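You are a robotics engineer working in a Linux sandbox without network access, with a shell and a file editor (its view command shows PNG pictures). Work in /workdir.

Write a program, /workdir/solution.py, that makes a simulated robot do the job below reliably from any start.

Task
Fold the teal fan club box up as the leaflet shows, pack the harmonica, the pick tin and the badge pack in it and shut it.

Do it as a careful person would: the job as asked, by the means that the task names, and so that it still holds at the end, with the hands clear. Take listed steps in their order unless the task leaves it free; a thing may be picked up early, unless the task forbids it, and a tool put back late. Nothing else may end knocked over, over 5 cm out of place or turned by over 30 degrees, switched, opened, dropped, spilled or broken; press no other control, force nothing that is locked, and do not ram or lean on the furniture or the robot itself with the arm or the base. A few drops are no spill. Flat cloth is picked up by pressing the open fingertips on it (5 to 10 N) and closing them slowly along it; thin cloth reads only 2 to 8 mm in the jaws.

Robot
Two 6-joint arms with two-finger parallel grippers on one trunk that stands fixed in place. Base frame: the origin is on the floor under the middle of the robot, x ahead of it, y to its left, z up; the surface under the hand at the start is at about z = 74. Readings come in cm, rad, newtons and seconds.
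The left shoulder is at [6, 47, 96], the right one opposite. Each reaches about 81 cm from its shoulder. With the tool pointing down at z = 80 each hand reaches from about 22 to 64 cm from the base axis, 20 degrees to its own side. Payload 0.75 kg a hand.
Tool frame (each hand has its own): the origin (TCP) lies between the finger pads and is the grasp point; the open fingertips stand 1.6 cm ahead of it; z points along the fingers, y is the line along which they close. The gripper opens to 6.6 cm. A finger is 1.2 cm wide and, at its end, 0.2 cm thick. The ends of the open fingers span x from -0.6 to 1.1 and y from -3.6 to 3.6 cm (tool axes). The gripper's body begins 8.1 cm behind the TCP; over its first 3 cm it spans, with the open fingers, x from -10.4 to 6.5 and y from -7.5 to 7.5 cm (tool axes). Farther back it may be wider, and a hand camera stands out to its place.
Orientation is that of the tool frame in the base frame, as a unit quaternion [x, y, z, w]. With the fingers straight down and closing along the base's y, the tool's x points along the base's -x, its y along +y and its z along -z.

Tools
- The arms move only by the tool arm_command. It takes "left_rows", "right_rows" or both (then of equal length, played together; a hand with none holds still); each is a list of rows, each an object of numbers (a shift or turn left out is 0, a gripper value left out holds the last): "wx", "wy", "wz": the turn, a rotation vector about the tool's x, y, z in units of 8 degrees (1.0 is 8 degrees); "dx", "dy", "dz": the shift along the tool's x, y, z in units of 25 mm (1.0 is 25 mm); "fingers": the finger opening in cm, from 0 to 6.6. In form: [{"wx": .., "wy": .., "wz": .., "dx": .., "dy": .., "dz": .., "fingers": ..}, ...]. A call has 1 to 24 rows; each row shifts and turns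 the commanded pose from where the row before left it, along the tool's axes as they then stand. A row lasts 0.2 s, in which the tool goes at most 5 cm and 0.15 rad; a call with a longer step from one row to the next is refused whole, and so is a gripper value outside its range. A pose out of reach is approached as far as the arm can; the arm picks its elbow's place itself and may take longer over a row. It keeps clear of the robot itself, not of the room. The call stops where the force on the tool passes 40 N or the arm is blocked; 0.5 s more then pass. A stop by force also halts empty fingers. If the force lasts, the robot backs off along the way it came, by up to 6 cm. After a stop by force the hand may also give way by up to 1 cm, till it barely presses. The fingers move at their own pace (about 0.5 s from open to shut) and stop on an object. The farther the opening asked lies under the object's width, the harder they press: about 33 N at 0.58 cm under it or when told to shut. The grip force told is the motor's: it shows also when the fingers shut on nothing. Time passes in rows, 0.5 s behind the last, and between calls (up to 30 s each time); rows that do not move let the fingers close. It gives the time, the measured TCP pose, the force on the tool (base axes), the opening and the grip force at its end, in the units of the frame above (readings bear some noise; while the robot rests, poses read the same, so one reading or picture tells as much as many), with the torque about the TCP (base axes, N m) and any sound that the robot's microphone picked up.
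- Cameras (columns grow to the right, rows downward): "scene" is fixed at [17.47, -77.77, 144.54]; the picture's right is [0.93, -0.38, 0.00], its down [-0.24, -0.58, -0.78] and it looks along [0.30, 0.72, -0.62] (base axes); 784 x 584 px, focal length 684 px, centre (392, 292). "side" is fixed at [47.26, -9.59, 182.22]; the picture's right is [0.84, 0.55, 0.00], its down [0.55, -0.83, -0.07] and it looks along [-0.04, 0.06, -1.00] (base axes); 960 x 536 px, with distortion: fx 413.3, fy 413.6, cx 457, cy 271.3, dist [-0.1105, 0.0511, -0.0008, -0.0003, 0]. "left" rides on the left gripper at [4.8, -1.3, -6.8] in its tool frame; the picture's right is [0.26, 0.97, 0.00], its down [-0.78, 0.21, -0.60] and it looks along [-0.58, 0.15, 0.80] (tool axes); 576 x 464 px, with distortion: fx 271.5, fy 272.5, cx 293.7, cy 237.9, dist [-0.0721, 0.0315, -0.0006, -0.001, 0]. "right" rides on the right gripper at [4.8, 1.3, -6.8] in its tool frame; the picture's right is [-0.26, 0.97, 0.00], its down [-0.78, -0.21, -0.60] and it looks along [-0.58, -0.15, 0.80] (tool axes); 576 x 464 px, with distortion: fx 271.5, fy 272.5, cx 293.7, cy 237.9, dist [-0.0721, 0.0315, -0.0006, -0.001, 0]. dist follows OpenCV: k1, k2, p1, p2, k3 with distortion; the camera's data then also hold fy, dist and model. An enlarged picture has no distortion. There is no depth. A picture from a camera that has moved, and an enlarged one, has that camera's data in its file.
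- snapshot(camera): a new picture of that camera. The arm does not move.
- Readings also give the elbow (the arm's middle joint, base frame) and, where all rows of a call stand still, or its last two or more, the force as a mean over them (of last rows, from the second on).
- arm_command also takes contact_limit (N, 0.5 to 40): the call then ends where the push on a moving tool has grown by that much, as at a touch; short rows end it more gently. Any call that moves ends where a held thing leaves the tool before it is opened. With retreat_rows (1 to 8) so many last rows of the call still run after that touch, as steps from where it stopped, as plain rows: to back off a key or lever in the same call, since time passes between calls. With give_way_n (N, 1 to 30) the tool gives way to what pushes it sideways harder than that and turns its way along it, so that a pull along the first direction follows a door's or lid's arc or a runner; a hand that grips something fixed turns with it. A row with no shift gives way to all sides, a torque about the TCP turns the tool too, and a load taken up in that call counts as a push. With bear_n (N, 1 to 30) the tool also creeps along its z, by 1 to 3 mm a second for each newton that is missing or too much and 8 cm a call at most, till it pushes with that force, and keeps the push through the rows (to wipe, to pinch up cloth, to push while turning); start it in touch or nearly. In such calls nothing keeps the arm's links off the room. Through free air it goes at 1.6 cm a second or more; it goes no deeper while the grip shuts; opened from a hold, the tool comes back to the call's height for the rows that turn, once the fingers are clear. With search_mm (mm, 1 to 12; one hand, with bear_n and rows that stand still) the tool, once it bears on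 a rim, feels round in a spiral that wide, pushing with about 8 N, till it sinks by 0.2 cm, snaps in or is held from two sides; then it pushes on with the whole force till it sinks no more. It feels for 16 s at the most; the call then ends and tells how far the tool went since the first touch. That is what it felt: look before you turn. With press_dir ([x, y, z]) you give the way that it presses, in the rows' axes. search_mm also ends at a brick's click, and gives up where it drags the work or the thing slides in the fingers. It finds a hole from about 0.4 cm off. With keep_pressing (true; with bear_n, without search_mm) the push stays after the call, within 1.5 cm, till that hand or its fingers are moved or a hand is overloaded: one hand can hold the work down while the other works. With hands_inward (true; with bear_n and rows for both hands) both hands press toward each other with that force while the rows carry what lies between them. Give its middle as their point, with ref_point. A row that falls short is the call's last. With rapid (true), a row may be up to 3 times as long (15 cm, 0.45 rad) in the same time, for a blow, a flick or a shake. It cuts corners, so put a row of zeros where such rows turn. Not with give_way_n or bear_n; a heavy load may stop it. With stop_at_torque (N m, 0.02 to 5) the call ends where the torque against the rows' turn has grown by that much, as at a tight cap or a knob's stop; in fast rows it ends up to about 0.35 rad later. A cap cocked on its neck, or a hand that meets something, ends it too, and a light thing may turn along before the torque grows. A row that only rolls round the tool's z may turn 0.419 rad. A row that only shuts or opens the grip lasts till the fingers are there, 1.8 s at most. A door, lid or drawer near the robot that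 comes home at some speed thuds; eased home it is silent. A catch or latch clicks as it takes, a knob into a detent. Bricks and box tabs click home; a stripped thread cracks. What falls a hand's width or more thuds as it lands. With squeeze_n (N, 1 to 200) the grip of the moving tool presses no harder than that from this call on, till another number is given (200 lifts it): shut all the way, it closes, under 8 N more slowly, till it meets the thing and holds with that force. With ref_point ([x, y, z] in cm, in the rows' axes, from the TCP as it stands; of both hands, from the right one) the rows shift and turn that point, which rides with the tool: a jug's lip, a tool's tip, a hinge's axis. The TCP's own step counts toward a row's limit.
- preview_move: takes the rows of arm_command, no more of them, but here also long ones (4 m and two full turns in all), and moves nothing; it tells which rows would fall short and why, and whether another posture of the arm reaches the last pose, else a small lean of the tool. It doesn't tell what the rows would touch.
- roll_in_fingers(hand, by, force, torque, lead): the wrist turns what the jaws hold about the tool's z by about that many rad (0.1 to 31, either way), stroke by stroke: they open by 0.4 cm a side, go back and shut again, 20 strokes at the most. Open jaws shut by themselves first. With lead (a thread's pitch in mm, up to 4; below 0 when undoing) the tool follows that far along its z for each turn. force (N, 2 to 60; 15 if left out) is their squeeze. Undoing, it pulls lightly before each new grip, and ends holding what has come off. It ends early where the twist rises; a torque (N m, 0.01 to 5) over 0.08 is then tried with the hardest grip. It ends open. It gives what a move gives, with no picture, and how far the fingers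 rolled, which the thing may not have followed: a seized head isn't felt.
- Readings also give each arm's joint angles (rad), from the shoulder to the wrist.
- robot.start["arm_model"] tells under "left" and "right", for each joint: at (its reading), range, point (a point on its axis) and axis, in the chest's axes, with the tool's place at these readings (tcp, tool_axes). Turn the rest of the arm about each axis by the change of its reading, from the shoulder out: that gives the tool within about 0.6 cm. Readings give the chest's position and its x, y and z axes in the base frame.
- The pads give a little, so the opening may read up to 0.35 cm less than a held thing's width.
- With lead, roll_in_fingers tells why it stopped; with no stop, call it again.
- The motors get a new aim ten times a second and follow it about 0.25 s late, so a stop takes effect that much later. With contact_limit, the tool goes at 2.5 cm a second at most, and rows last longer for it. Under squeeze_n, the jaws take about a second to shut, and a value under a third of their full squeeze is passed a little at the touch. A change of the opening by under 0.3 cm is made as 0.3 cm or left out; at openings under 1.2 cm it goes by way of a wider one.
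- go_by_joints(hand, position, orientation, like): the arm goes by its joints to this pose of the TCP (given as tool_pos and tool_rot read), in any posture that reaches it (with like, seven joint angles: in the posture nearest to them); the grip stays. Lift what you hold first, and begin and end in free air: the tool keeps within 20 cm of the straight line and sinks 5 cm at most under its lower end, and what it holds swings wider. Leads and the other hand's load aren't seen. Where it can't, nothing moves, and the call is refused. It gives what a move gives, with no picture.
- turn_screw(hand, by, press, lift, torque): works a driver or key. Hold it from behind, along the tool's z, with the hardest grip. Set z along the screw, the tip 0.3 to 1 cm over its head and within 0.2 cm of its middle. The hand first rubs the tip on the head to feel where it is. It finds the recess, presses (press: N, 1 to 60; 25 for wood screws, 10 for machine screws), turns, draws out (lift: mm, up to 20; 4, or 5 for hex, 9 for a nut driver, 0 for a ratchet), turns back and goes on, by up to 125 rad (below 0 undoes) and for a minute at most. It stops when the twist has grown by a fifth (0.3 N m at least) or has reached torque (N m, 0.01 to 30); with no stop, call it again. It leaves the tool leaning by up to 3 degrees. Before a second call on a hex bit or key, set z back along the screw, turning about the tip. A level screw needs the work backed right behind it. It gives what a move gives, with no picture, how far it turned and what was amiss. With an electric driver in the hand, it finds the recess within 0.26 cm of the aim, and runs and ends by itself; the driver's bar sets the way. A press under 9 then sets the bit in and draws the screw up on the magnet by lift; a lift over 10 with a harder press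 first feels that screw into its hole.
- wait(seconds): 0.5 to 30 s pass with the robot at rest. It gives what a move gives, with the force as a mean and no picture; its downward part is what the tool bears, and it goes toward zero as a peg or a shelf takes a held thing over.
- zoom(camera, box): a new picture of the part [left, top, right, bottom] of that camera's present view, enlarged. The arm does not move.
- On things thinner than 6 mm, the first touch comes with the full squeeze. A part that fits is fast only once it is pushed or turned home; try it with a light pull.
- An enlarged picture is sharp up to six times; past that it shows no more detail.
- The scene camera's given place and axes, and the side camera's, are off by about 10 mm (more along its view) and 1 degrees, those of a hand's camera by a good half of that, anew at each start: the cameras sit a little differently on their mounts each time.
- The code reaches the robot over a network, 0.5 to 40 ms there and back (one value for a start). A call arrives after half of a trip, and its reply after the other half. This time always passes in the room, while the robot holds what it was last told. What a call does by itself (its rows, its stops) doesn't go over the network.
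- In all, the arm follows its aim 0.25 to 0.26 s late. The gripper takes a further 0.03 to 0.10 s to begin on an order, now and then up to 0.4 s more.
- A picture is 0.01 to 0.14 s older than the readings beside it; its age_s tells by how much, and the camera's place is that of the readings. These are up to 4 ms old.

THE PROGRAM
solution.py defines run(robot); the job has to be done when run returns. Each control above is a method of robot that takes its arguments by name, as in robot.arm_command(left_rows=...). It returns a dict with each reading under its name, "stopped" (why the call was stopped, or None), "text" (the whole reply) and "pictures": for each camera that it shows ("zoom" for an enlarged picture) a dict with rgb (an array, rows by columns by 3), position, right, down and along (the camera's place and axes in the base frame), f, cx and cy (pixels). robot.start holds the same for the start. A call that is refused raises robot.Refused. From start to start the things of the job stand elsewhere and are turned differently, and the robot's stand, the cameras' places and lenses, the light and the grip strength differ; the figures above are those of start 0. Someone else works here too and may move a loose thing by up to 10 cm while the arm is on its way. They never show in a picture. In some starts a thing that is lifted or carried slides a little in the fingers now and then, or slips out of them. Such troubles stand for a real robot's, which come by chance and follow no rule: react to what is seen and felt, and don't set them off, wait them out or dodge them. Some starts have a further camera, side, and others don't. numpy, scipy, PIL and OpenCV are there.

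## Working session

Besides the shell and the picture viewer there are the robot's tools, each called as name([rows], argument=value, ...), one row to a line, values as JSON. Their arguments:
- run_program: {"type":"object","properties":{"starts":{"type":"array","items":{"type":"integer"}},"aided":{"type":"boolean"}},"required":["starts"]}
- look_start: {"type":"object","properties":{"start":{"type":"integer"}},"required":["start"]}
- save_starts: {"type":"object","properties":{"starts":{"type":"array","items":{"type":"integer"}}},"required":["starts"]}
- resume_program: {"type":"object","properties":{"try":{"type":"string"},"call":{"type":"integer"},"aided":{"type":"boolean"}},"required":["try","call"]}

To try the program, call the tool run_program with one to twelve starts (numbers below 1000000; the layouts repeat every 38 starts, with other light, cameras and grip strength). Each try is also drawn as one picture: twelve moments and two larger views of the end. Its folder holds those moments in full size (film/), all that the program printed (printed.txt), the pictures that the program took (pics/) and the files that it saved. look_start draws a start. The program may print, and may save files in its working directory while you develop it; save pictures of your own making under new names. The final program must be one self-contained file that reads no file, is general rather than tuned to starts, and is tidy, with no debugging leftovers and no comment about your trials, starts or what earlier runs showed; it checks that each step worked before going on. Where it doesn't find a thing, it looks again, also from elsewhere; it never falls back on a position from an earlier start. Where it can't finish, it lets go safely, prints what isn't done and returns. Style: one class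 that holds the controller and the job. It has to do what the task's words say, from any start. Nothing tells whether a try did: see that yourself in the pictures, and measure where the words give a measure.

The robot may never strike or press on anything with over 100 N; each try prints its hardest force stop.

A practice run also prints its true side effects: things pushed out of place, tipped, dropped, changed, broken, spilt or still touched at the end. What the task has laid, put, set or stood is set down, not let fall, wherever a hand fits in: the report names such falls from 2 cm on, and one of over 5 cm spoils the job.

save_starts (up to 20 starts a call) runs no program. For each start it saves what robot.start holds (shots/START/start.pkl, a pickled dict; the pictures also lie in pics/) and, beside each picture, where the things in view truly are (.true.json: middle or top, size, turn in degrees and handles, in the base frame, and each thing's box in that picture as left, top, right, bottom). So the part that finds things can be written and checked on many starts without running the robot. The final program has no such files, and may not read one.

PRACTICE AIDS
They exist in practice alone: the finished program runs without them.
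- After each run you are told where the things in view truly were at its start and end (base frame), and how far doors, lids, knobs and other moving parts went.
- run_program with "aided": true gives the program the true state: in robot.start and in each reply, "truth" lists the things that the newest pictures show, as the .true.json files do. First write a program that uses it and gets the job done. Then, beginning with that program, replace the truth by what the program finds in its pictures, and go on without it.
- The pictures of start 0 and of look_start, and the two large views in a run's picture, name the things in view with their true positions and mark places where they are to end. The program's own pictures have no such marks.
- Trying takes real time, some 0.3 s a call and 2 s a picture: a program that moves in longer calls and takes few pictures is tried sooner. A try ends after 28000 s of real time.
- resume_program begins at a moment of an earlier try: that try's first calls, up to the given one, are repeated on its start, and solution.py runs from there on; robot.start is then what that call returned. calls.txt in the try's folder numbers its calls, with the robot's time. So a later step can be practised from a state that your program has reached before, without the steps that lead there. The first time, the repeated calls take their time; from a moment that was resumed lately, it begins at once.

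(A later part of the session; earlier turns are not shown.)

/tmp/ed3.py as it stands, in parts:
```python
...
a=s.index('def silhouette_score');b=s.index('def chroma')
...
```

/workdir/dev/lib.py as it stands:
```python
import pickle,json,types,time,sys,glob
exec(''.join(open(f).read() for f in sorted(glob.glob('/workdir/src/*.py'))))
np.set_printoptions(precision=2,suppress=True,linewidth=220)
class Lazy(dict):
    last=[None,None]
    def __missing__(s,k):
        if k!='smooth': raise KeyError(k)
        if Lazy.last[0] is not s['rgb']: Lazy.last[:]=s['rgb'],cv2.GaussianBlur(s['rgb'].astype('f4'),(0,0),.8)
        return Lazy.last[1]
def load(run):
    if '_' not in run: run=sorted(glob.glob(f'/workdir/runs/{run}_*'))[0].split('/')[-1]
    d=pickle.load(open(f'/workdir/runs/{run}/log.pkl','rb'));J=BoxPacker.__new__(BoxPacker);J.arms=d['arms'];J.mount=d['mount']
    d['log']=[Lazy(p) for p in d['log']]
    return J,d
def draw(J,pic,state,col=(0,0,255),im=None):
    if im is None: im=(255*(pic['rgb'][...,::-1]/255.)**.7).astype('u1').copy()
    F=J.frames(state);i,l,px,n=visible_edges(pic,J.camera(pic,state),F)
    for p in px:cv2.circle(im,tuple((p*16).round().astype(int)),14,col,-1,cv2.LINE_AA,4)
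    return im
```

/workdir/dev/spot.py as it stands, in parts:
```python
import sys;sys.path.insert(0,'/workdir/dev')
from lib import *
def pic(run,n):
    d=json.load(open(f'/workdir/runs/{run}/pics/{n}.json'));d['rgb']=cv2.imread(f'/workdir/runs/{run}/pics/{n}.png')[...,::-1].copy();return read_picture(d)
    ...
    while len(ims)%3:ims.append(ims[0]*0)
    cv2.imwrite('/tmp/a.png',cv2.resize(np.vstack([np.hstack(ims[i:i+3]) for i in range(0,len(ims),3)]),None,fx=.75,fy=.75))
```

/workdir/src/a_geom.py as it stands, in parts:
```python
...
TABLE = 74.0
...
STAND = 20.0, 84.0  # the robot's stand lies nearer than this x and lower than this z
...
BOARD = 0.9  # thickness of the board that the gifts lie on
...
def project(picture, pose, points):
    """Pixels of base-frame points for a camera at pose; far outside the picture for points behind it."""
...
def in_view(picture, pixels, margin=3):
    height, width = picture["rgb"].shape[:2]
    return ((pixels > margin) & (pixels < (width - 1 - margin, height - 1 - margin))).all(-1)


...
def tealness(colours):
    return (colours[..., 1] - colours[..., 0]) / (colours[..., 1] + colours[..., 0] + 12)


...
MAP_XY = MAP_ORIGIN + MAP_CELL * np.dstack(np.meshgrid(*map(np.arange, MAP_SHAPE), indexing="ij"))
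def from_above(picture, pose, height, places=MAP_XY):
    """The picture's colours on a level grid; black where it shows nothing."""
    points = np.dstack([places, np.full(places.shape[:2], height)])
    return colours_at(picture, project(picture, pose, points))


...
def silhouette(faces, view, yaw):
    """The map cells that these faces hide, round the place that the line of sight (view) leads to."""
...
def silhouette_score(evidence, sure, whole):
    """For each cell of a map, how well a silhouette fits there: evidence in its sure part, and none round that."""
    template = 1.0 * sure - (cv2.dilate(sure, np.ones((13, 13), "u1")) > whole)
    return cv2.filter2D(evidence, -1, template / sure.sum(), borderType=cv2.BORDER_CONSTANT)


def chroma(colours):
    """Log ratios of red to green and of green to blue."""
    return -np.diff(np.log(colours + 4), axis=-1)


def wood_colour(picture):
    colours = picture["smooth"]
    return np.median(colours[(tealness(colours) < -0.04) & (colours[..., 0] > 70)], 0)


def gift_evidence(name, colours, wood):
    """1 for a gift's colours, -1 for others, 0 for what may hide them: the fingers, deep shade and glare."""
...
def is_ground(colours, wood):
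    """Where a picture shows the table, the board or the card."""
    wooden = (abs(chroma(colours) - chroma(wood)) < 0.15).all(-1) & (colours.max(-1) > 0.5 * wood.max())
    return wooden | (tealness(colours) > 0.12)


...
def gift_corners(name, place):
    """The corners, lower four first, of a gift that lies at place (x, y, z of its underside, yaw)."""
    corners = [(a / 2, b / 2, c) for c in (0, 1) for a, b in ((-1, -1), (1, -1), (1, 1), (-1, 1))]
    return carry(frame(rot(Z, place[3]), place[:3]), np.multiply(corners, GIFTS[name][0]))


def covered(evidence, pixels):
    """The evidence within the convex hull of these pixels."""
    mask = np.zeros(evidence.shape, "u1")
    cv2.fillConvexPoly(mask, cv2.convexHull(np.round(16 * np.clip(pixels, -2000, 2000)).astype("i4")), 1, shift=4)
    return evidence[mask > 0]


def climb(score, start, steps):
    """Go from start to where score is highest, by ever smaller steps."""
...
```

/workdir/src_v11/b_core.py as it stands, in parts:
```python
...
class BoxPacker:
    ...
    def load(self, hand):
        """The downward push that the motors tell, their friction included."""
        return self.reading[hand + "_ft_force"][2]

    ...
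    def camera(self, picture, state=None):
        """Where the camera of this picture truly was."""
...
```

```bash
cd /workdir && for s in 29 34 37 75 110; do echo "=== $s"; grep -v '^$' runs/081_start$s/printed.txt | sed -n '/checkpoint s12/,$p' | sed -E "s/ aim \[[^]]*\]//; s/\([-0-9., ]*\) \{\}//" | cut -c1-200 | head -42; done
```

```text
=== 29
== checkpoint s12 call 42 t 66.8
## harmonica
  slide 44  is [-0.08 -4.02  6.93] F [-1.  1.  2.] w 6.6 0.0
  slid 48  is [-0.18 -4.04  0.35] F [-4. -8. 16.] w 6.6 0.0
  slide 52  is [-0.2  -3.18  6.95] F [-0. -0. -4.] w 6.6 0.1
  harmonica at [ 59.79  24.29  73.78 176.  ] 61 (35.9, -10.5, 74.1, 23.0, 0) {'picking board': (59.5, 14.7, 74.4, 174.0, 0)} is [37.18 21.29  9.06] F [-6.  7.  2.] w 6.6 0.0
  harmonica at [ 59.88  24.27  73.72 176.  ] 63  is [35.51 21.96  5.68] F [-0.  0.  2.] w 6.6 0.0
  harmonica at [ 59.99  24.17  73.78 175.28] 67  is [35.94 21.98  4.03] F [-0. -1. -4.] w 6.6 0.1
  felt 75.19 slant (0, 16) 73  is [36.26 21.74  1.14] F [-7.  6. 11.] w 4.0 0.4
  gripped 76  is [36.06 22.02  1.3 ] F [ 6. -9. -1.] w 2.62 19.0
  over 0.00 88 (35.9, -10.5, 74.1, 23.0, 0) {'harmonica': (37.3, -15.1, 82.7, -157.0, 34)} is [-0.43 -5.17  8.  ] F [  0. -12.  -3.] w 2.62 19.2
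  down 90 (35.9, -10.5, 74.1, 23.0, 0) {'harmonica': (37.2, -14.9, 76.3, -157.0, 33)} is [-0.38 -4.99  1.57] F [1. 3. 2.] w 2.62 19.1
  harmonica lies at [ 37.52 -15.37  73.74 203.34] 95 (35.9, -10.4, 74.1, 23.0, 0) {'harmonica': (37.4, -15.5, 75.2, -157.0, 0)} is [-0.86  2.   13.53] F [-0. -2. -4.] w 6.6 0.0
## pick tin
  slide 99  is [-0.01 -3.96  6.92] F [1. 1. 2.] w 6.6 0.1
  pick tin at [ 58.84  16.42  74.08 174.56] 108  is [33.78 14.4   9.17] F [-6. 10.  1.] w 6.6 0.2
  pick tin at [ 59.1   16.59  74.65 175.28] 110  is [31.63 15.07  5.61] F [ 0. -1.  3.] w 6.6 0.0
  pick tin at [ 59.13  16.52  74.77 174.56] 116  is [31.97 15.31  3.96] F [  5. -10.  -3.] w 6.6 0.0
  felt 75.14 slant (0, 16) 122  is [32.24 15.12  1.09] F [-6.  9. 12.] w 5.89 0.0
  gripped 125  is [32.01 15.27  1.6 ] F [ 5. -6. -0.] w 4.51 19.6
pack pick tin: the left hand cannot reach [43.2  1.8 86.3]
  hitch 128 (35.9, -10.4, 74.1, 23.0, 0) {'pick tin': (59.8, 16.2, 84.2, 174.0, 1)} is [-13.98 -17.87  24.33] F [-0.  0. -1.] w 6.6 0.0
  recovered 142 (35.9, -10.4, 74.1, 23.0, 0) {'pick tin': (59.8, 16.2, 75.8, 174.0, 0)} is [ 0.   -2.08 11.46] F [-1. -0.  2.] w 6.6 0.1
   est [ 35.7 -10.1  23.4] {}
  slide 145  is [ 0.07 -4.02  7.02] F [1. 0. 2.] w 6.6 0.0
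  pick tin at [ 59.11  16.41  74.2  175.28] 153  is [33.89 14.49  9.1 ] F [-6.  9.  2.] w 6.6 0.0
  pick tin at [ 59.37  16.52  74.59 175.28] 155  is [31.83 14.92  5.58] F [-2.  2.  2.] w 6.6 0.1
  pick tin at [ 59.34  16.51  74.77 174.56] 159  is [32.3  15.05  3.86] F [ 1. -1. -4.] w 6.6 0.0
  felt 75.17 slant (0, 16) 165  is [32.36 14.89  1.12] F [-4.  5.  8.] w 5.91 0.3
  gripped 168  is [32.21 15.17  1.4 ] F [-0. -1.  1.] w 4.5 19.6
pack pick tin: the left hand cannot reach [43.3  1.8 86.3]
  hitch 171 (35.9, -10.4, 74.1, 23.0, 0) {'pick tin': (59.9, 16.1, 84.4, 174.0, 0)} is [-13.94 -17.86  24.44] F [ 1. -0. -1.] w 6.6 0.1
  recovered 185 (35.9, -10.4, 74.1, 23.0, 0) {'pick tin': (59.8, 16.1, 75.8, 174.0, 0)} is [-0.13 -2.11 11.69] F [1. 1. 2.] w 6.6 0.1
   est [ 35.7 -10.1  23.4] {}
  slide 188  is [ 0.09 -4.01  7.04] F [ 0. -1.  2.] w 6.6 0.2
  pick tin at [ 59.14  16.37  74.4  174.44] 197  is [33.59 14.23  9.16] F [-6.  9. -0.] w 6.6 0.0
  pick tin at [ 59.3   16.42  74.71 174.44] 199  is [31.84 14.9   5.7 ] F [-0. -1.  3.] w 6.6 0.0
  pick tin at [ 59.32  16.4   74.71 174.44] 201  is [32.07 14.96  3.93] F [ 1. -0.  2.] w 6.6 0.0
  felt 75.14 slant (0, 16) 207  is [32.28 14.85  1.08] F [-7.  9. 13.] w 5.91 0.8
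  gripped 210  is [32.08 15.14  1.25] F [ 0. -1.  0.] w 4.49 19.1
pack pick tin: the left hand cannot reach [43.3  1.8 86.3]
  hitch 213 (35.9, -10.4, 74.1, 23.0, 0) {'pick tin': (59.9, 16.0, 84.7, 174.0, 0)} is [-14.02 -17.72  24.22] F [ 0. -0.  0.] w 6.6 0.0
=== 34
== checkpoint s12 call 45 t 69.0
## harmonica
  slide 47  is [ 0.09 -4.08  6.97] F [ 2. -0.  3.] w 6.6 0.1
  slid 51  is [-0.12 -4.03  0.25] F [-4. -8. 12.] w 6.6 0.0
  slide 55  is [-0.39 -3.03  6.76] F [ 1. -1. -4.] w 6.6 0.1
  harmonica at [55.62 25.87 73.72 74.44] 63 (35.2, -10.4, 74.1, 15.0, 0) {'picking board': (63.6, 23.2, 74.4, -105.0, 0)} is [28.65 29.58  9.06] F [-9.  6. -0.] w 6.6 0.0
  harmonica at [55.56 25.88 73.84 74.44] 65  is [27.99 30.1   5.61] F [ 1. -1.  3.] w 6.6 0.0
  harmonica at [55.56 25.82 73.78 74.44] 69  is [27.83 30.08  3.88] F [ 1. -0. -4.] w 6.6 0.1
  felt 74.75 slant (0, 16) 76  is [27.93 29.94  0.71] F [-8.  7. 15.] w 4.08 2.3
  gripped 79 (35.2, -10.4, 74.1, 15.0, 0) {'harmonica': (54.1, 25.8, 76.0, -105.0, 0)} is [27.57 30.12  0.96] F [-0. -0. -0.] w 2.62 22.0
  over 0.00 91 (35.2, -10.4, 74.1, 15.0, 0) {'harmonica': (35.8, -14.7, 81.9, 16.0, 31)} is [-0.47 -4.66  7.23] F [ 1. -6. -4.] w 2.62 21.4
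  down 93 (35.2, -10.4, 74.1, 15.0, 0) {'harmonica': (35.7, -14.8, 75.9, 15.0, 31)} is [-0.58 -4.75  1.24] F [-2. 10.  3.] w 2.62 21.8
  harmonica lies at [ 37.34 -15.72  73.74 192.17] 98 (35.2, -10.3, 74.1, 15.0, 0) {'harmonica': (35.9, -15.5, 75.2, 15.0, 0)} is [-1.06  1.84 14.01] F [ 2. -7. -3.] w 6.6 0.0
## pick tin
  slide 102  is [ 0.12 -3.91  7.06] F [-1. -1.  2.] w 6.6 0.0
  pick tin at [63.39 23.68 74.09 74.56] 110  is [35.68 25.73  9.65] F [-8.  5.  1.] w 6.6 0.0
  pick tin at [63.34 23.72 74.33 74.56] 114  is [34.71 25.91  7.46] F [10. -6. -2.] w 6.6 0.1
  top 76.71 slant (-16, 16) length 3 120 (35.2, -10.3, 74.1, 15.0, 0) {'pick tin': (62.5, 23.4, 75.8, -105.0, 0)} is [34.87 25.6   2.58] F [-8.  5. 16.] w 0.05 0.8
  drawn 5.5 122 (35.2, -10.3, 74.1, 15.0, 0) {'pick tin': (57.1, 25.3, 75.8, -105.0, 0)} is [30.03 28.89  2.6 ] F [ 7. -4.  1.] w 0.0 0.1
  drawn 3 124 (35.2, -10.3, 74.1, 15.0, 0) {'pick tin': (59.6, 24.5, 75.8, -105.0, 0)} is [32.3  27.42  2.57] F [-9.  5. 15.] w 0.05 0.0
  pick tin at [60.88 24.6  74.21 73.72] 132  is [33.6  27.25  9.29] F [-8.  6.  0.] w 6.55 0.1
  pick tin at [60.85 24.54 74.33 74.44] 134  is [32.55 27.69  6.03] F [ 1. -0.  2.] w 6.55 0.0
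  pick tin at [60.87 24.6  74.4  74.44] 138  is [32.55 27.41  4.31] F [ 8. -4. -3.] w 6.55 0.0
  felt 74.85 slant (-8, 16) 145  is [32.75 27.19  1.13] F [-8.  5. 13.] w 6.0 1.5
  gripped 148  is [32.66 27.4   1.66] F [ 6. -3.  0.] w 4.56 21.4
  over 0.00 158 (35.2, -10.3, 74.1, 15.0, 0) {'pick tin': (31.9, -9.4, 80.8, -75.0, 13)} is [-2.8   1.77  6.79] F [-1.  2.  1.] w 4.56 21.1
  down 160 (35.2, -10.3, 74.1, 15.0, 0) {'pick tin': (32.0, -9.9, 75.5, -75.0, 8)} is [-2.93  1.32  1.39] F [-1.  0.  7.] w 4.54 20.7
  pick tin lies at [ 33.3   -9.92  73.74 105.02] 164 (35.2, -10.3, 74.1, 15.0, 0) {'pick tin': (31.9, -9.9, 75.2, -75.0, 0)} is [-0.97  2.04 13.65] F [  3. -12.  -2.] w 6.6 0.1
## badge pack
  slide 168  is [ 0.12 -4.16  6.81] F [1. 0. 2.] w 6.6 0.3
pack badge pack: the badge pack is out of reach
  hitch 174  is [-12.08 -19.25  24.59] F [-1. -0. -1.] w 6.6 0.0
  recovered 185  is [-0.05 -1.84 11.5 ] F [1. 1. 3.] w 6.6 0.1
   est [ 36.4 -10.2  14.9] {}
  slide 188  is [ 0.09 -4.02  7.06] F [1. 1. 2.] w 6.6 0.0
pack badge pack: the badge pack is out of reach
  hitch 194  is [-11.97 -19.41  24.29] F [ 0. -0.  0.] w 6.6 0.1
  recovered 205  is [ 0.16 -1.96 11.51] F [0. 0. 2.] w 6.6 0.1
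   est [ 36.4 -10.2  14.9] {}
  slide 208  is [ 0.   -4.04  7.04] F [1. 2. 3.] w 6.6 0.2
pack badge pack: the badge pack is out of reach
  hitch 214  is [-11.99 -19.38  24.49] F [ 1.  1. -0.] w 6.6 0.0
=== 37
== checkpoint s12 call 46 t 65.7
## harmonica
  slide 48  is [ 0.02 -4.    7.02] F [0. 1. 2.] w 6.61 0.1
  slid 52  is [-0.05 -4.16  0.21] F [ 4. -9. 18.] w 6.53 0.0
  slide 56  is [-1.34 -3.7   6.95] F [-0.  1. -3.] w 6.61 0.0
  harmonica at [66.73 17.91 73.84 91.56] 64 (35.9, -10.2, 74.1, -24.0, 0) {'picking board': (57.2, 17.8, 74.4, 91.0, 0)} is [16.96 38.92  9.71] F [-8.  1.  0.] w 6.61 0.0
  harmonica at [67.02 17.9  73.72 90.84] 70  is [15.77 38.32  7.36] F [11. -0. -3.] w 6.61 0.1
  top 76.67 slant (-32, 16) length 6 77 (35.9, -10.2, 74.1, -24.0, 0) {'harmonica': (67.0, 17.9, 75.8, 91.0, 0)} is [17.12 38.72  2.55] F [-9. -1. 11.] w 0.0 26.2
  drawn 8.5 79 (35.9, -10.2, 74.1, -24.0, 0) {'harmonica': (58.1, 19.6, 75.8, 91.0, 0), 'pick tin': (54.5, 18.3, 75.8, 91.0, 0)} is [ 8.22 36.53  2.63] F [9. 1. 2.] w 0.0 25.5
  drawn 6 81 (35.9, -10.2, 74.1, -24.0, 0) {'harmonica': (60.3, 18.7, 75.8, 91.0, 0)} is [10.64 36.65  2.58] F [-9. -0. 12.] w 0.0 25.8
  harmonica at [60.34 18.69 73.72 91.44] 99  is [10.89 36.84  9.33] F [-9. -1.  1.] w 6.61 0.2
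  harmonica at [60.38 18.61 73.72 90.72] 101  is [ 9.78 36.58  5.79] F [12.  0. -3.] w 6.61 0.1
  harmonica at [60.3  18.65 73.9  91.44] 105  is [10.06 36.45  4.18] F [-10.  -1.   1.] w 6.61 0.0
  felt 74.81 slant (-8, 16) 112 (35.9, -10.2, 74.1, -24.0, 0) {'pick tin': (54.2, 18.2, 75.8, 94.0, 0)} is [10.27 36.42  0.95] F [-11.   0.  16.] w 4.03 0.3
  gripped 115 (35.9, -10.2, 74.1, -24.0, 0) {'harmonica': (59.8, 18.7, 76.0, 91.0, 6)} is [ 9.69 36.48  0.99] F [10.  0. -0.] w 2.65 19.6
  over 0.00 127 (35.9, -10.2, 74.1, -24.0, 0) {'harmonica': (33.8, -14.0, 82.1, 156.0, 34)} is [-0.49 -4.66  7.37] F [11. -8. -4.] w 2.63 19.5
  down 129 (35.9, -10.2, 74.1, -24.0, 0) {'harmonica': (33.9, -14.2, 76.1, 156.0, 34)} is [-0.42 -4.78  1.39] F [-4.  4.  2.] w 2.63 19.2
  harmonica lies at [ 33.61 -14.71  73.74 153.14] 134 (35.9, -10.2, 74.1, -24.0, 0) {'harmonica': (33.7, -14.5, 75.2, 154.0, 0)} is [-2.    1.58 13.75] F [-6.  4.  1.] w 6.61 0.1
## pick tin
  slide 138  is [-0.1  -4.17  6.86] F [ 1. -0.  3.] w 6.61 0.0
  pick tin at [54.21 18.19 74.21 93.16] 146  is [ 5.9  34.17  9.17] F [-9. -1.  2.] w 6.61 0.2
  pick tin at [54.24 18.14 74.46 93.16] 148  is [ 4.7  33.37  5.8 ] F [1. 1. 2.] w 6.61 0.1
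  pick tin at [54.26 18.15 74.47 93.16] 154  is [ 4.84 33.6   3.86] F [11. -0. -3.] w 6.61 0.2
  felt 76.71 slant (0, 16) 158  is [ 4.87 33.53  2.67] F [-7.  0. 12.] w 5.94 1.3
pack pick tin: the fingers did not get down beside the pick tin
  hitch 158  is [  3.58 -22.44  24.31] F [-0.  1. -1.] w 6.61 0.1
  recovered 170 (35.9, -10.2, 74.1, -24.0, 0) {'badge pack': (48.9, 17.5, 75.9, 92.0, 0)} is [ 0.14 -2.11 11.43] F [1. 0. 3.] w 6.61 0.0
   est [ 35.9 -10.3 -24.6] {}
  slide 173  is [ 0.07 -3.95  6.9 ] F [-0.  1.  3.] w 6.61 0.0
  pick tin at [54.25 18.18 74.52 92.6 ] 181  is [ 5.64 33.97  9.19] F [-7. -0.  1.] w 6.61 0.1
  pick tin at [54.22 18.14 74.41 92.6 ] 183  is [ 4.84 33.62  5.55] F [2. 1. 2.] w 6.61 0.0
  pick tin at [54.3  18.15 74.47 93.32] 188  is [ 4.77 33.5   4.02] F [11. -1. -4.] w 6.61 0.0
  felt 76.72 slant (0, 16) 192  is [ 4.75 33.59  2.68] F [-7.  1. 12.] w 5.94 1.3
pack pick tin: the fingers did not get down beside the pick tin
  hitch 192  is [  3.79 -22.17  24.4 ] F [ 0.  0. -1.] w 6.61 0.0
  recovered 204  is [ 0.15 -1.95 11.63] F [0. 1. 3.] w 6.61 0.0
   est [ 35.9 -10.3 -24.6] {}
  slide 207  is [ 0.12 -3.98  7.15] F [0. 0. 2.] w 6.61 0.1
  pick tin at [54.24 18.14 74.46 93.44] 215  is [ 5.61 33.85  9.24] F [-8. -0.  0.] w 6.61 0.1
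  pick tin at [54.26 18.09 74.41 92.72] 217  is [ 4.87 33.6   5.73] F [2. 1. 2.] w 6.61 0.0
  pick tin at [54.28 18.15 74.52 92.72] 221  is [ 4.94 33.52  3.89] F [ 4. -0. -4.] w 6.61 0.0
  felt 75.86 slant (0, 16) 226  is [ 5.25 33.73  1.82] F [1. 2. 9.] w 5.87 0.1
=== 75
== checkpoint s12 call 45 t 66.9
## harmonica
  slide 47  is [-0.05 -4.03  6.88] F [-1. -0.  2.] w 6.6 0.1
  slid 51  is [-0.04 -4.03  0.28] F [ 4. -9. 15.] w 6.53 0.0
  slide 55  is [-1.58 -3.23  6.79] F [ 0.  1. -4.] w 6.6 0.0
pack harmonica: the harmonica was not found
  hitch 89 (36.0, -10.6, 74.1, -23.0, 0) {'picking board': (57.2, 17.8, 74.4, 91.0, 0)} is [  3.16 -21.81  24.45] F [ 1. -1.  0.] w 6.6 0.0
  recovered 100  is [ 0.04 -2.01 11.49] F [-1. -0.  2.] w 6.6 0.1
   est [ 35.8 -10.8 -23.9] {}
  slide 103  is [ 0.05 -4.03  7.  ] F [0. 0. 2.] w 6.6 0.1
pack harmonica: the harmonica was not found
  hitch 137  is [  3.2  -21.77  24.41] F [-0. -0.  0.] w 6.6 0.0
  recovered 148  is [ 0.06 -2.02 11.48] F [-0.  1.  2.] w 6.6 0.1
   est [ 35.9 -10.8 -23.9] {}
  slide 151  is [ 0.16 -4.    7.02] F [1. 1. 2.] w 6.6 0.0
pack harmonica: the harmonica was not found
  hitch 185  is [  3.09 -21.89  24.34] F [1. 0. 0.] w 6.6 0.1
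  recovered 196  is [ 0.08 -2.05 11.47] F [-0.  0.  2.] w 6.6 0.1
   est [ 35.8 -10.8 -23.9] {}
  slide 199  is [ 0.19 -3.92  6.94] F [1. 1. 3.] w 6.6 0.2
pack harmonica: the harmonica was not found
  hitch 233  is [  3.24 -21.89  24.42] F [-0.  0. -1.] w 6.6 0.0
  recovered 244  is [-0.   -2.07 11.45] F [ 0. -1.  3.] w 6.6 0.0
   est [ 35.8 -10.8 -23.9] {}
  slide 247  is [ 0.1  -4.    6.96] F [1. 0. 3.] w 6.6 0.0
pack harmonica: the harmonica was not found
  hitch 281  is [  3.03 -21.74  24.41] F [-1.  1.  1.] w 6.6 0.1
Not done
=== 110
== checkpoint s12 call 46 t 72.1
## harmonica
  slide 48  is [ 0.01 -4.06  6.87] F [ 1. -0.  2.] w 6.6 0.1
  slid 52  is [ 0.02 -4.02  0.27] F [-4. -9. 14.] w 6.6 0.0
  slide 56  is [-0.36 -2.78  7.18] F [-1. -1. -3.] w 6.6 0.0
pack harmonica: the harmonica was not found
  hitch 90 (35.3, -10.7, 74.1, 13.0, 0) {'picking board': (63.6, 23.2, 74.4, -105.0, 0)} is [-11.18 -19.52  24.62] F [-1. -1.  1.] w 6.6 0.0
  recovered 101  is [ 0.03 -2.07 11.35] F [-0. -0.  1.] w 6.6 0.1
   est [ 36.4 -10.5  13.3] {}
  slide 104  is [-0.01 -4.02  7.06] F [1. 1. 3.] w 6.6 0.0
pack harmonica: the harmonica was not found
  hitch 138  is [-11.29 -19.38  24.52] F [-0.  0. -1.] w 6.6 0.0
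  recovered 149  is [-0.12 -1.9  11.47] F [-0.  0.  2.] w 6.6 0.1
   est [ 36.4 -10.5  13.2] {}
  slide 152  is [ 0.15 -3.97  7.03] F [1. 1. 3.] w 6.6 0.2
pack harmonica: the harmonica was not found
  hitch 186  is [-11.26 -19.5   24.41] F [0. 0. 0.] w 6.6 0.1
  recovered 197  is [-0.03 -2.06 11.4 ] F [ 0. -1.  2.] w 6.6 0.0
   est [ 36.4 -10.5  13.3] {}
  slide 200  is [ 0.02 -4.14  6.8 ] F [-0.  1.  1.] w 6.6 0.1
pack harmonica: the harmonica was not found
  hitch 234  is [-11.34 -19.33  24.3 ] F [-0.  0.  0.] w 6.6 0.0
  recovered 245  is [ 0.09 -1.94 11.43] F [0. 1. 2.] w 6.6 0.0
   est [ 36.4 -10.6  13.2] {}
  slide 248  is [ 0.08 -4.05  6.86] F [0. 1. 2.] w 6.6 0.2
pack harmonica: the harmonica was not found
  hitch 282  is [-11.3  -19.31  24.4 ] F [-1.  0. -0.] w 6.6 0.0
Not done
```

```bash
cd /workdir && cat > dev/spot2.py <<'E'
import sys;sys.path.insert(0,'/workdir/dev')
from spot import *
# spot2.py RUN name a b : replay spot_gift on logged left pictures
run=sys.argv[1].replace('_','_start');name=sys.argv[2];J,d=load(run);wood=wood_colour(pic(run,'000_left'));print('wood',wood);ims=[]
for picture in d['log']:
    if picture['camera']!='left' or not int(sys.argv[3])<=picture['call']<=int(sys.argv[4]): continue
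    pose=J.camera(picture,picture['state'])
    evidence = np.maximum(0, gift_evidence(name, from_above(picture, pose, TABLE + 2.2), wood))
    yaws, top = np.arange(0, 180, 10), gift_corners(name, np.zeros(4))[None, :4]
    below = (np.linalg.norm(MAP_XY - pose[:2, 3], axis=2) < 1.3 * (pose[2, 3] - TABLE)) & (MAP_XY[..., 0] > STAND[0])
    masks = [silhouette(top, -Z, yaw) for yaw in yaws]
    scores = np.array([silhouette_score(evidence, mask, mask) for mask in masks]) * below
    best, row, column = np.unravel_index(scores.argmax(), scores.shape)
    near = *MAP_XY[row, column], TABLE + BOARD / 2, yaws[best]
    evidence = gift_evidence(name, picture["smooth"], wood)
    def pixels(place, scale=1):
        corners = gift_corners(name, place)
        return project(picture, pose, corners + (scale - 1) * (corners - corners.mean(0)))
    def score(place):
        return covered(evidence, pixels(place)).sum() if -0.3 < place[2] - TABLE < BOARD + 0.3 else -np.inf
    sight = near[:3] - pose[:3, 3]
    place = climb(score, near, [(1, 0, 0, 0), (0, 1, 0, 0), (*sight / sight[2], 0), (0, 0, 0, 12)])
    own, around = (covered(evidence, pixels(place, scale)) > 0 for scale in (1, 1.5))
    print(picture['call'],np.array(near),round(scores.max(),2),place,'view',in_view(picture, pixels(place)).sum(),'own',own.mean().round(2),'around',(around.sum()/max(1,own.sum())).round(2),'ground',covered(is_ground(picture["smooth"], wood), pixels(place, 1.5)).mean().round(2))
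    t=[p['truth'][name] for p in d['log'] if name in p['truth']][0]
    c=project(picture,pose,np.array([t['centre']]))[0]
    im=picture['rgb'][...,::-1].copy();im2=im.copy();im2[evidence>0]=(255,0,255);im2[evidence==0]=(0,255,255)
    M=np.array([[2.2,0,110-2.2*c[0]],[0,2.2,110-2.2*c[1]]])
    ims.append(np.hstack([cv2.warpAffine(i,M,(220,220)) for i in (im,im2)]));cv2.putText(ims[-1],str(picture['call']),(4,16),0,.6,(255,255,255),1)
while len(ims)%3:ims.append(ims[0]*0)
cv2.imwrite('/tmp/a.png',np.vstack([np.hstack(ims[i:i+3]) for i in range(0,len(ims),3)]))
E
python3 dev/spot2.py 081_110 harmonica 57 88; cp /tmp/a.png /tmp/b.png;  python3 dev/spot2.py 081_75 harmonica 56 88
```

```text
wood [116.48  89.74  76.59]
60 [62.   22.5  74.45 30.  ] 0.18 [66.97 24.3  73.7   6.  ] view 8 own 0.15 around 1.14 ground 0.29
62 [ 60.5   26.5   74.45 150.  ] 0.02 [ 65.8   21.46  73.82 174.72] view 8 own 0.0 around 0.0 ground 0.02
64 [61.   20.5  74.45 20.  ] 0.06 [63.34 22.52 73.7  33.44] view 6 own 0.07 around 1.1 ground 0.22
66 [  0.   -80.    74.45   0.  ] 0.0 [  2.   -81.    74.45  12.  ] view 8 own 0.0 around 0.0 ground 0.0
68 [63.5  24.5  74.45 50.  ] 0.23 [67.11 25.59 73.7  29.  ] view 8 own 0.29 around 1.34 ground 0.42
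70 [ 63.    26.    74.45 110.  ] 0.16 [66.46 31.27 73.76 75.56] view 4 own 0.33 around 2.88 ground 0.26
72 [60.5  22.5  74.45 30.  ] 0.08 [62.55 17.37 74.2  36.12] view 8 own 0.0 around 7.0 ground 0.01
74 [62.5  22.   74.45 50.  ] 0.18 [64.94 22.99 73.7  69.44] view 8 own 0.22 around 1.02 ground 0.31
76 [63.5  23.   74.45 30.  ] 0.18 [67.27 25.17 73.7  21.  ] view 8 own 0.17 around 1.14 ground 0.32
78 [ 61.5   22.5   74.45 150.  ] 0.04 [ 64.5   25.5   74.45 162.  ] view 0 own nan around 56.0 ground 0.26
80 [62.   22.5  74.45 30.  ] 0.15 [ 59.87  20.34  74.01 -16.56] view 8 own 0.0 around 0.0 ground 0.0
82 [ 62.    22.    74.45 150.  ] 0.14 [ 64.45  23.64  73.82 155.28] view 8 own 0.02 around 4.73 ground 0.06
84 [  0.   -80.    74.45   0.  ] 0.0 [  0.   -80.    74.45   0.  ] view 0 own nan around 0.0 ground nan
86 [  0.   -80.    74.45   0.  ] 0.0 [ -3.5  -77.    74.45  36.  ] view 5 own 0.0 around 0.0 ground 0.0
88 [63.   23.   74.45 60.  ] 0.18 [68.04 24.88 73.7  12.  ] view 8 own 0.15 around 1.19 ground 0.27
wood [85.2  68.58 61.41]
59 [ 59.    17.5   74.45 120.  ] 0.13 [ 63.2   16.98  73.7  170.28] view 8 own 0.14 around 1.3 ground 0.45
61 [57.5  15.5  74.45 60.  ] 0.02 [ 60.83  18.14  73.7  114.  ] view 8 own 0.01 around 1.0 ground 0.09
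63 [60.5  19.   74.45 40.  ] 0.21 [ 57.58  20.12  73.7  -11.  ] view 8 own 0.11 around 1.27 ground 0.14
65 [ 39.5  -19.5   74.45 150.  ] 0.0 [ 43.3 -24.4  73.7 117. ] view 8 own 0.0 around 0.0 ground 0.62
67 [58.5  16.   74.45 90.  ] 0.2 [ 61.29  17.37  73.7  129.  ] view 8 own 0.2 around 1.21 ground 0.6
69 [ 59.5   16.5   74.45 120.  ] 0.16 [ 61.48  11.72  73.7  105.  ] view 8 own 0.04 around 3.1 ground 0.11
71 [66.5  46.   74.45 80.  ] 0.02 [70.8  47.51 73.7  26.  ] view 8 own 0.01 around 1.08 ground 0.46
73 [58.   16.   74.45 90.  ] 0.27 [ 59.44  13.97  73.7  105.  ] view 8 own 0.29 around 1.25 ground 0.52
75 [58.   16.5  74.45 50.  ] 0.18 [63.51 18.64 73.7  13.28] view 8 own 0.15 around 1.33 ground 0.45
77 [56.5  18.5  74.45 10.  ] 0.1 [58.88 18.57 73.7   4.  ] view 8 own 0.08 around 1.14 ground 0.31
79 [61.   20.   74.45 10.  ] 0.05 [ 57.21  18.4   74.76 -14.  ] view 8 own 0.01 around 2.56 ground 0.03
81 [57.5  14.5  74.45 60.  ] 0.13 [ 61.03  12.13  73.7  105.  ] view 8 own 0.16 around 1.25 ground 0.37
83 [ 63.5   15.5   74.45 160.  ] 0.05 [ 67.03  12.27  73.95 202.  ] view 8 own 0.03 around 1.09 ground 0.58
85 [33.   17.5  74.45 30.  ] 0.0 [33.   17.5  74.45 30.  ] view 0 own nan around 0.0 ground nan
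87 [58.5  17.   74.45 60.  ] 0.18 [62.68 19.34 73.7  30.  ] view 8 own 0.12 around 1.19 ground 0.52/workdir/dev/spot2.py:24: RuntimeWarning: Mean of empty slice.
  print(picture['call'],np.array(near),round(scores.max(),2),place,'view',in_view(picture, pixels(place)).sum(),'own',own.mean().round(2),'around',(around.sum()/max(1,own.sum())).round(2),'ground',covered(is_ground(picture["smooth"], wood), pixels(place, 1.5)).mean().round(2))
numpy/_core/_methods.py:144: RuntimeWarning: invalid value encountered in scalar divide
  ret = ret.dtype.type(ret / rcount)
/workdir/dev/spot2.py:24: RuntimeWarning: Mean of empty slice.
  print(picture['call'],np.array(near),round(scores.max(),2),place,'view',in_view(picture, pixels(place)).sum(),'own',own.mean().round(2),'around',(around.sum()/max(1,own.sum())).round(2),'ground',covered(is_ground(picture["smooth"], wood), pixels(place, 1.5)).mean().round(2))
numpy/_core/_methods.py:144: RuntimeWarning: invalid value encountered in scalar divide
  ret = ret.dtype.type(ret / rcount)
```

View /tmp/b.png

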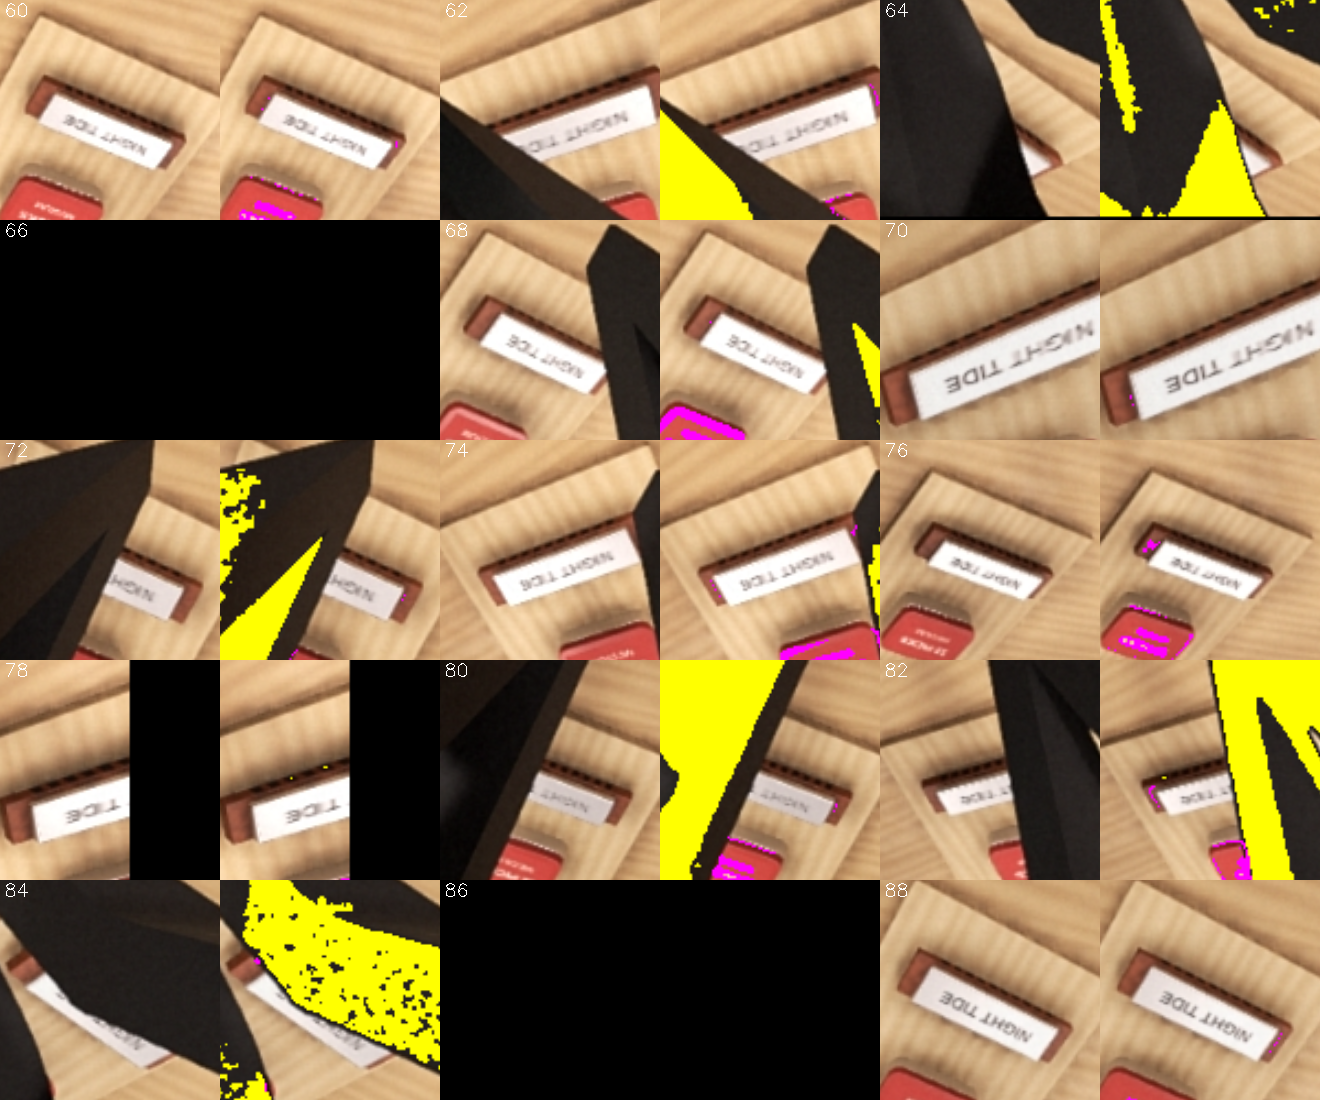

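View /tmp/a.png

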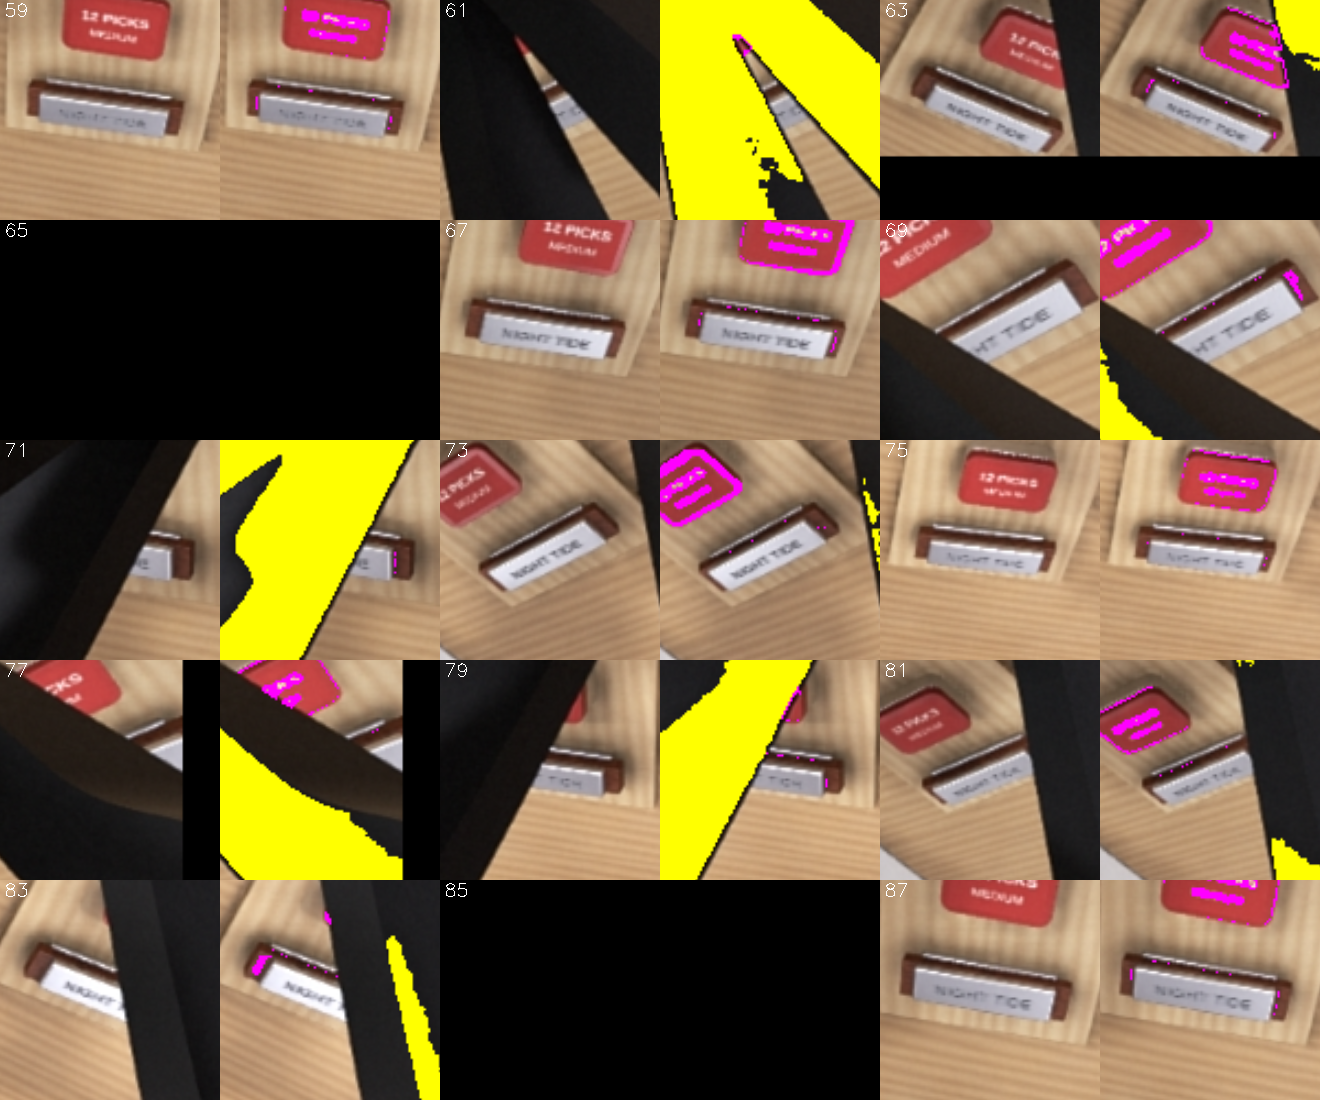

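```bash
cd /workdir && cat > dev/wood.py <<'E'
import sys,os;sys.path.insert(0,'/workdir/dev')
from spot import *
REG=MAP_XY[72:120,80:220]
def w2(p,pose):
    c=from_above(p,pose,TABLE,REG);m=(tealness(c)<-0.04)&(c[...,0]>70)
    return (np.median(c[m],0) if m.any() else np.zeros(3)),m.mean()
runs=sorted(os.path.basename(r) for r in glob.glob('/workdir/runs/07[6-9]_*')+glob.glob('/workdir/runs/081_*'))
for run in runs:
    out=[];bad=False
    for cam in ('left','right','scene'):
        p=pic(run,'000_'+cam);a=wood_colour(p);b,n=w2(p,p['pose']);d=chroma(a)-chroma(b)
        bad|=abs(d).max()>.04 or n<.2
        out.append(f"{cam} {a.round()} {b.round()} n{n:.2f} d{d}")
    if bad: print(run,' | '.join(out))
print(len(runs))
E
python3 dev/wood.py; python3 - <<'E'
import cv2,numpy as np
cv2.imwrite('/tmp/a.png',np.hstack([cv2.imread(f'/workdir/runs/081_start{s}/pics/000_left.png') for s in (75,110)]))
E
```

```text
076_start128 left [185. 143.  98.] [196. 151. 103.] n0.44 d[ 0.   -0.01] | right [202. 161. 113.] [198. 147. 101.] n0.24 d[-0.07 -0.03] | scene [178. 139.  95.] [181. 144.  99.] n0.28 d[0.02 0.  ]
076_start129 left [174. 134.  97.] [177. 135.  96.] n0.33 d[-0.01 -0.01] | right [163. 127.  89.] [150. 112.  81.] n0.18 d[-0.03  0.02] | scene [155. 120.  82.] [146. 110.  75.] n0.47 d[-0.03 -0.01]
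076_start20 left [148. 109.  74.] [150. 112.  75.] n0.43 d[ 0.01 -0.01] | right [190. 146. 102.] [188. 140.  94.] n0.22 d[-0.02 -0.04] | scene [170. 128.  88.] [177. 134.  88.] n0.53 d[ 0.   -0.04]
076_start23 left [158. 128.  95.] [145. 115.  85.] n0.14 d[-0.02 -0.01] | right [173. 142. 106.] [159. 129.  98.] n0.17 d[-0.01  0.02] | scene [171. 137. 101.] [156. 123.  91.] n0.39 d[-0.01  0.  ]
076_start24 left [197. 156. 116.] [198. 158. 113.] n0.25 d[ 0.01 -0.04] | right [193. 155. 114.] [186. 148. 108.] n0.21 d[-0.01 -0.01] | scene [184. 147. 110.] [184. 148. 104.] n0.33 d[ 0.01 -0.06]
076_start25 left [208. 162. 114.] [212. 168. 120.] n0.54 d[0.02 0.01] | right [253. 207. 154.] [254. 212. 152.] n0.31 d[ 0.02 -0.04] | scene [196. 156. 114.] [206. 169. 123.] n0.72 d[ 0.03 -0.01]
076_start26 left [199. 168. 129.] [204. 172. 129.] n0.22 d[ 0.   -0.02] | right [177. 146. 112.] [179. 150. 118.] n0.09 d[0.02 0.01] | scene [192. 156. 124.] [194. 154. 116.] n0.35 d[-0.03 -0.05]
076_start27 left [189. 150. 108.] [228. 185. 135.] n0.33 d[0.01 0.01] | right [221. 184. 132.] [224. 187. 133.] n0.53 d[ 0.   -0.01] | scene [184. 147. 106.] [205. 172. 126.] n0.75 d[0.05 0.  ]
077_start102 left [188. 144.  99.] [192. 148.  94.] n0.22 d[ 0.   -0.08] | right [172. 135.  99.] [179. 140. 103.] n0.14 d[-0.01  0.  ] | scene [178. 139. 101.] [173. 135.  93.] n0.35 d[-0.01 -0.05]
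077_start164 left [177. 142.  96.] [186. 150. 102.] n0.43 d[0.01 0.  ] | right [201. 160. 112.] [198. 151. 103.] n0.23 d[-0.04 -0.03] | scene [166. 130.  90.] [168. 131.  88.] n0.46 d[-0.   -0.03]
077_start58 left [178. 140. 100.] [183. 147. 104.] n0.41 d[ 0.02 -0.01] | right [181. 143. 102.] [175. 135.  93.] n0.11 d[-0.02 -0.03] | scene [183. 142. 103.] [196. 155. 107.] n0.51 d[ 0.02 -0.05]
077_start60 left [208. 163. 117.] [221. 179. 126.] n0.57 d[ 0.03 -0.01] | right [220. 176. 124.] [220. 175. 123.] n0.58 d[-0.  0.] | scene [186. 146. 105.] [194. 159. 116.] n0.49 d[0.04 0.01]
077_start61 left [149. 116.  78.] [150. 116.  78.] n0.21 d[ 0.   -0.01] | right [170. 134.  93.] [159. 124.  87.] n0.20 d[-0.01  0.01] | scene [156. 119.  87.] [146. 110.  76.] n0.38 d[-0.01 -0.06]
077_start62 left [193. 158. 116.] [193. 159. 113.] n0.28 d[ 0.01 -0.03] | right [171. 141. 103.] [156. 126.  93.] n0.08 d[-0.02  0.01] | scene [208. 163. 118.] [207. 163. 118.] n0.14 d[ 0.01 -0.  ]
077_start63 left [168. 135.  95.] [175. 143. 102.] n0.55 d[0.02 0.01] | right [164. 137.  99.] [163. 136.  99.] n0.17 d[0. 0.] | scene [157. 128.  91.] [159. 130.  93.] n0.66 d[0. 0.]
077_start64 left [174. 139. 102.] [176. 142.  99.] n0.25 d[ 0.01 -0.05] | right [149. 115.  84.] [153. 117.  85.] n0.16 d[-0.01 -0.  ] | scene [158. 127.  93.] [156. 125.  92.] n0.42 d[-0.  0.]
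077_start65 left [174. 123.  84.] [183. 130.  87.] n0.20 d[ 0.01 -0.01] | right [174. 135.  94.] [180. 137.  94.] n0.51 d[-0.02 -0.02] | scene [142. 110.  81.] [167. 122.  83.] n0.85 d[-0.06 -0.08]
077_start96 left [186. 142.  96.] [192. 149. 100.] n0.41 d[ 0.01 -0.01] | right [173. 133.  90.] [165. 126.  82.] n0.14 d[-0.01 -0.03] | scene [173. 133.  93.] [167. 129.  88.] n0.36 d[ 0.   -0.02]
078_start158 left [180. 146. 110.] [176. 141. 104.] n0.35 d[-0.02 -0.01] | right [171. 134.  97.] [160. 121.  86.] n0.40 d[-0.04 -0.01] | scene [181. 140. 104.] [180. 138.  98.] n0.56 d[-0.01 -0.05]
078_start162 left [159. 123.  87.] [161. 124.  84.] n0.35 d[-0.   -0.03] | right [153. 118.  85.] [144. 110.  78.] n0.20 d[-0.01 -0.02] | scene [140. 114.  82.] [135. 110.  77.] n0.52 d[-0.   -0.02]
078_start167 left [213. 179. 133.] [205. 166. 121.] n0.26 d[-0.04 -0.02] | right [180. 152. 112.] [169. 142. 107.] n0.10 d[-0.01  0.02] | scene [194. 156. 115.] [179. 139. 100.] n0.46 d[-0.03 -0.02]
079_start30 left [167. 133.  97.] [168. 135.  97.] n0.41 d[ 0.   -0.01] | right [181. 142. 101.] [182. 142. 100.] n0.58 d[-0.01 -0.01] | scene [152. 118.  94.] [194. 142.  95.] n0.72 d[-0.06 -0.18]
079_start32 left [196. 159. 119.] [196. 158. 109.] n0.27 d[-0.01 -0.08] | right [220. 180. 137.] [225. 187. 142.] n0.17 d[ 0.02 -0.  ] | scene [165. 139. 115.] [209. 168. 118.] n0.53 d[-0.05 -0.16]
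079_start33 left [175. 132.  87.] [172. 129.  85.] n0.39 d[-0.01 -0.01] | right [177. 136.  95.] [161. 121.  85.] n0.20 d[-0.02  0.  ] | scene [150. 115.  83.] [140. 107.  74.] n0.45 d[-0.01 -0.03]
079_start34 left [187. 152. 113.] [197. 165. 123.] n0.32 d[0.03 0.01] | right [209. 166. 122.] [217. 174. 127.] n0.15 d[ 0.01 -0.01] | scene [180. 146. 118.] [197. 165. 122.] n0.47 d[ 0.03 -0.09]
079_start37 left [196. 162. 116.] [203. 170. 120.] n0.40 d[ 0.02 -0.02] | right [208. 177. 133.] [196. 162. 121.] n0.14 d[-0.02 -0.01] | scene [187. 153. 113.] [184. 149. 110.] n0.30 d[-0.01  0.  ]
081_start110 left [116.  90.  77.] [0. 0. 0.] n0.00 d[0.25 0.15] | right [213. 170. 124.] [231. 188. 135.] n0.20 d[ 0.02 -0.01] | scene [186. 149. 113.] [222. 182. 131.] n0.38 d[ 0.02 -0.05]
081_start34 left [187. 152. 113.] [197. 165. 123.] n0.32 d[0.03 0.01] | right [209. 166. 122.] [217. 174. 127.] n0.15 d[ 0.01 -0.01] | scene [180. 146. 118.] [197. 165. 122.] n0.47 d[ 0.03 -0.09]
081_start37 left [196. 162. 116.] [203. 170. 120.] n0.40 d[ 0.02 -0.02] | right [208. 177. 133.] [196. 162. 121.] n0.14 d[-0.02 -0.01] | scene [187. 153. 113.] [184. 149. 110.] n0.30 d[-0.01  0.  ]
081_start72 left [202. 154. 108.] [210. 163. 115.] n0.27 d[ 0.02 -0.  ] | right [190. 150. 111.] [205. 162. 117.] n0.19 d[ 0.   -0.03] | scene [206. 161. 118.] [205. 161. 114.] n0.40 d[ 0.   -0.03]
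081_start75 left [85. 69. 61.] [0. 0. 0.] n0.00 d[0.21 0.1 ] | right [189. 151. 112.] [191. 152. 110.] n0.18 d[-0.   -0.02] | scene [168. 133.  99.] [190. 155. 116.] n0.45 d[0.03 0.01]
52
```

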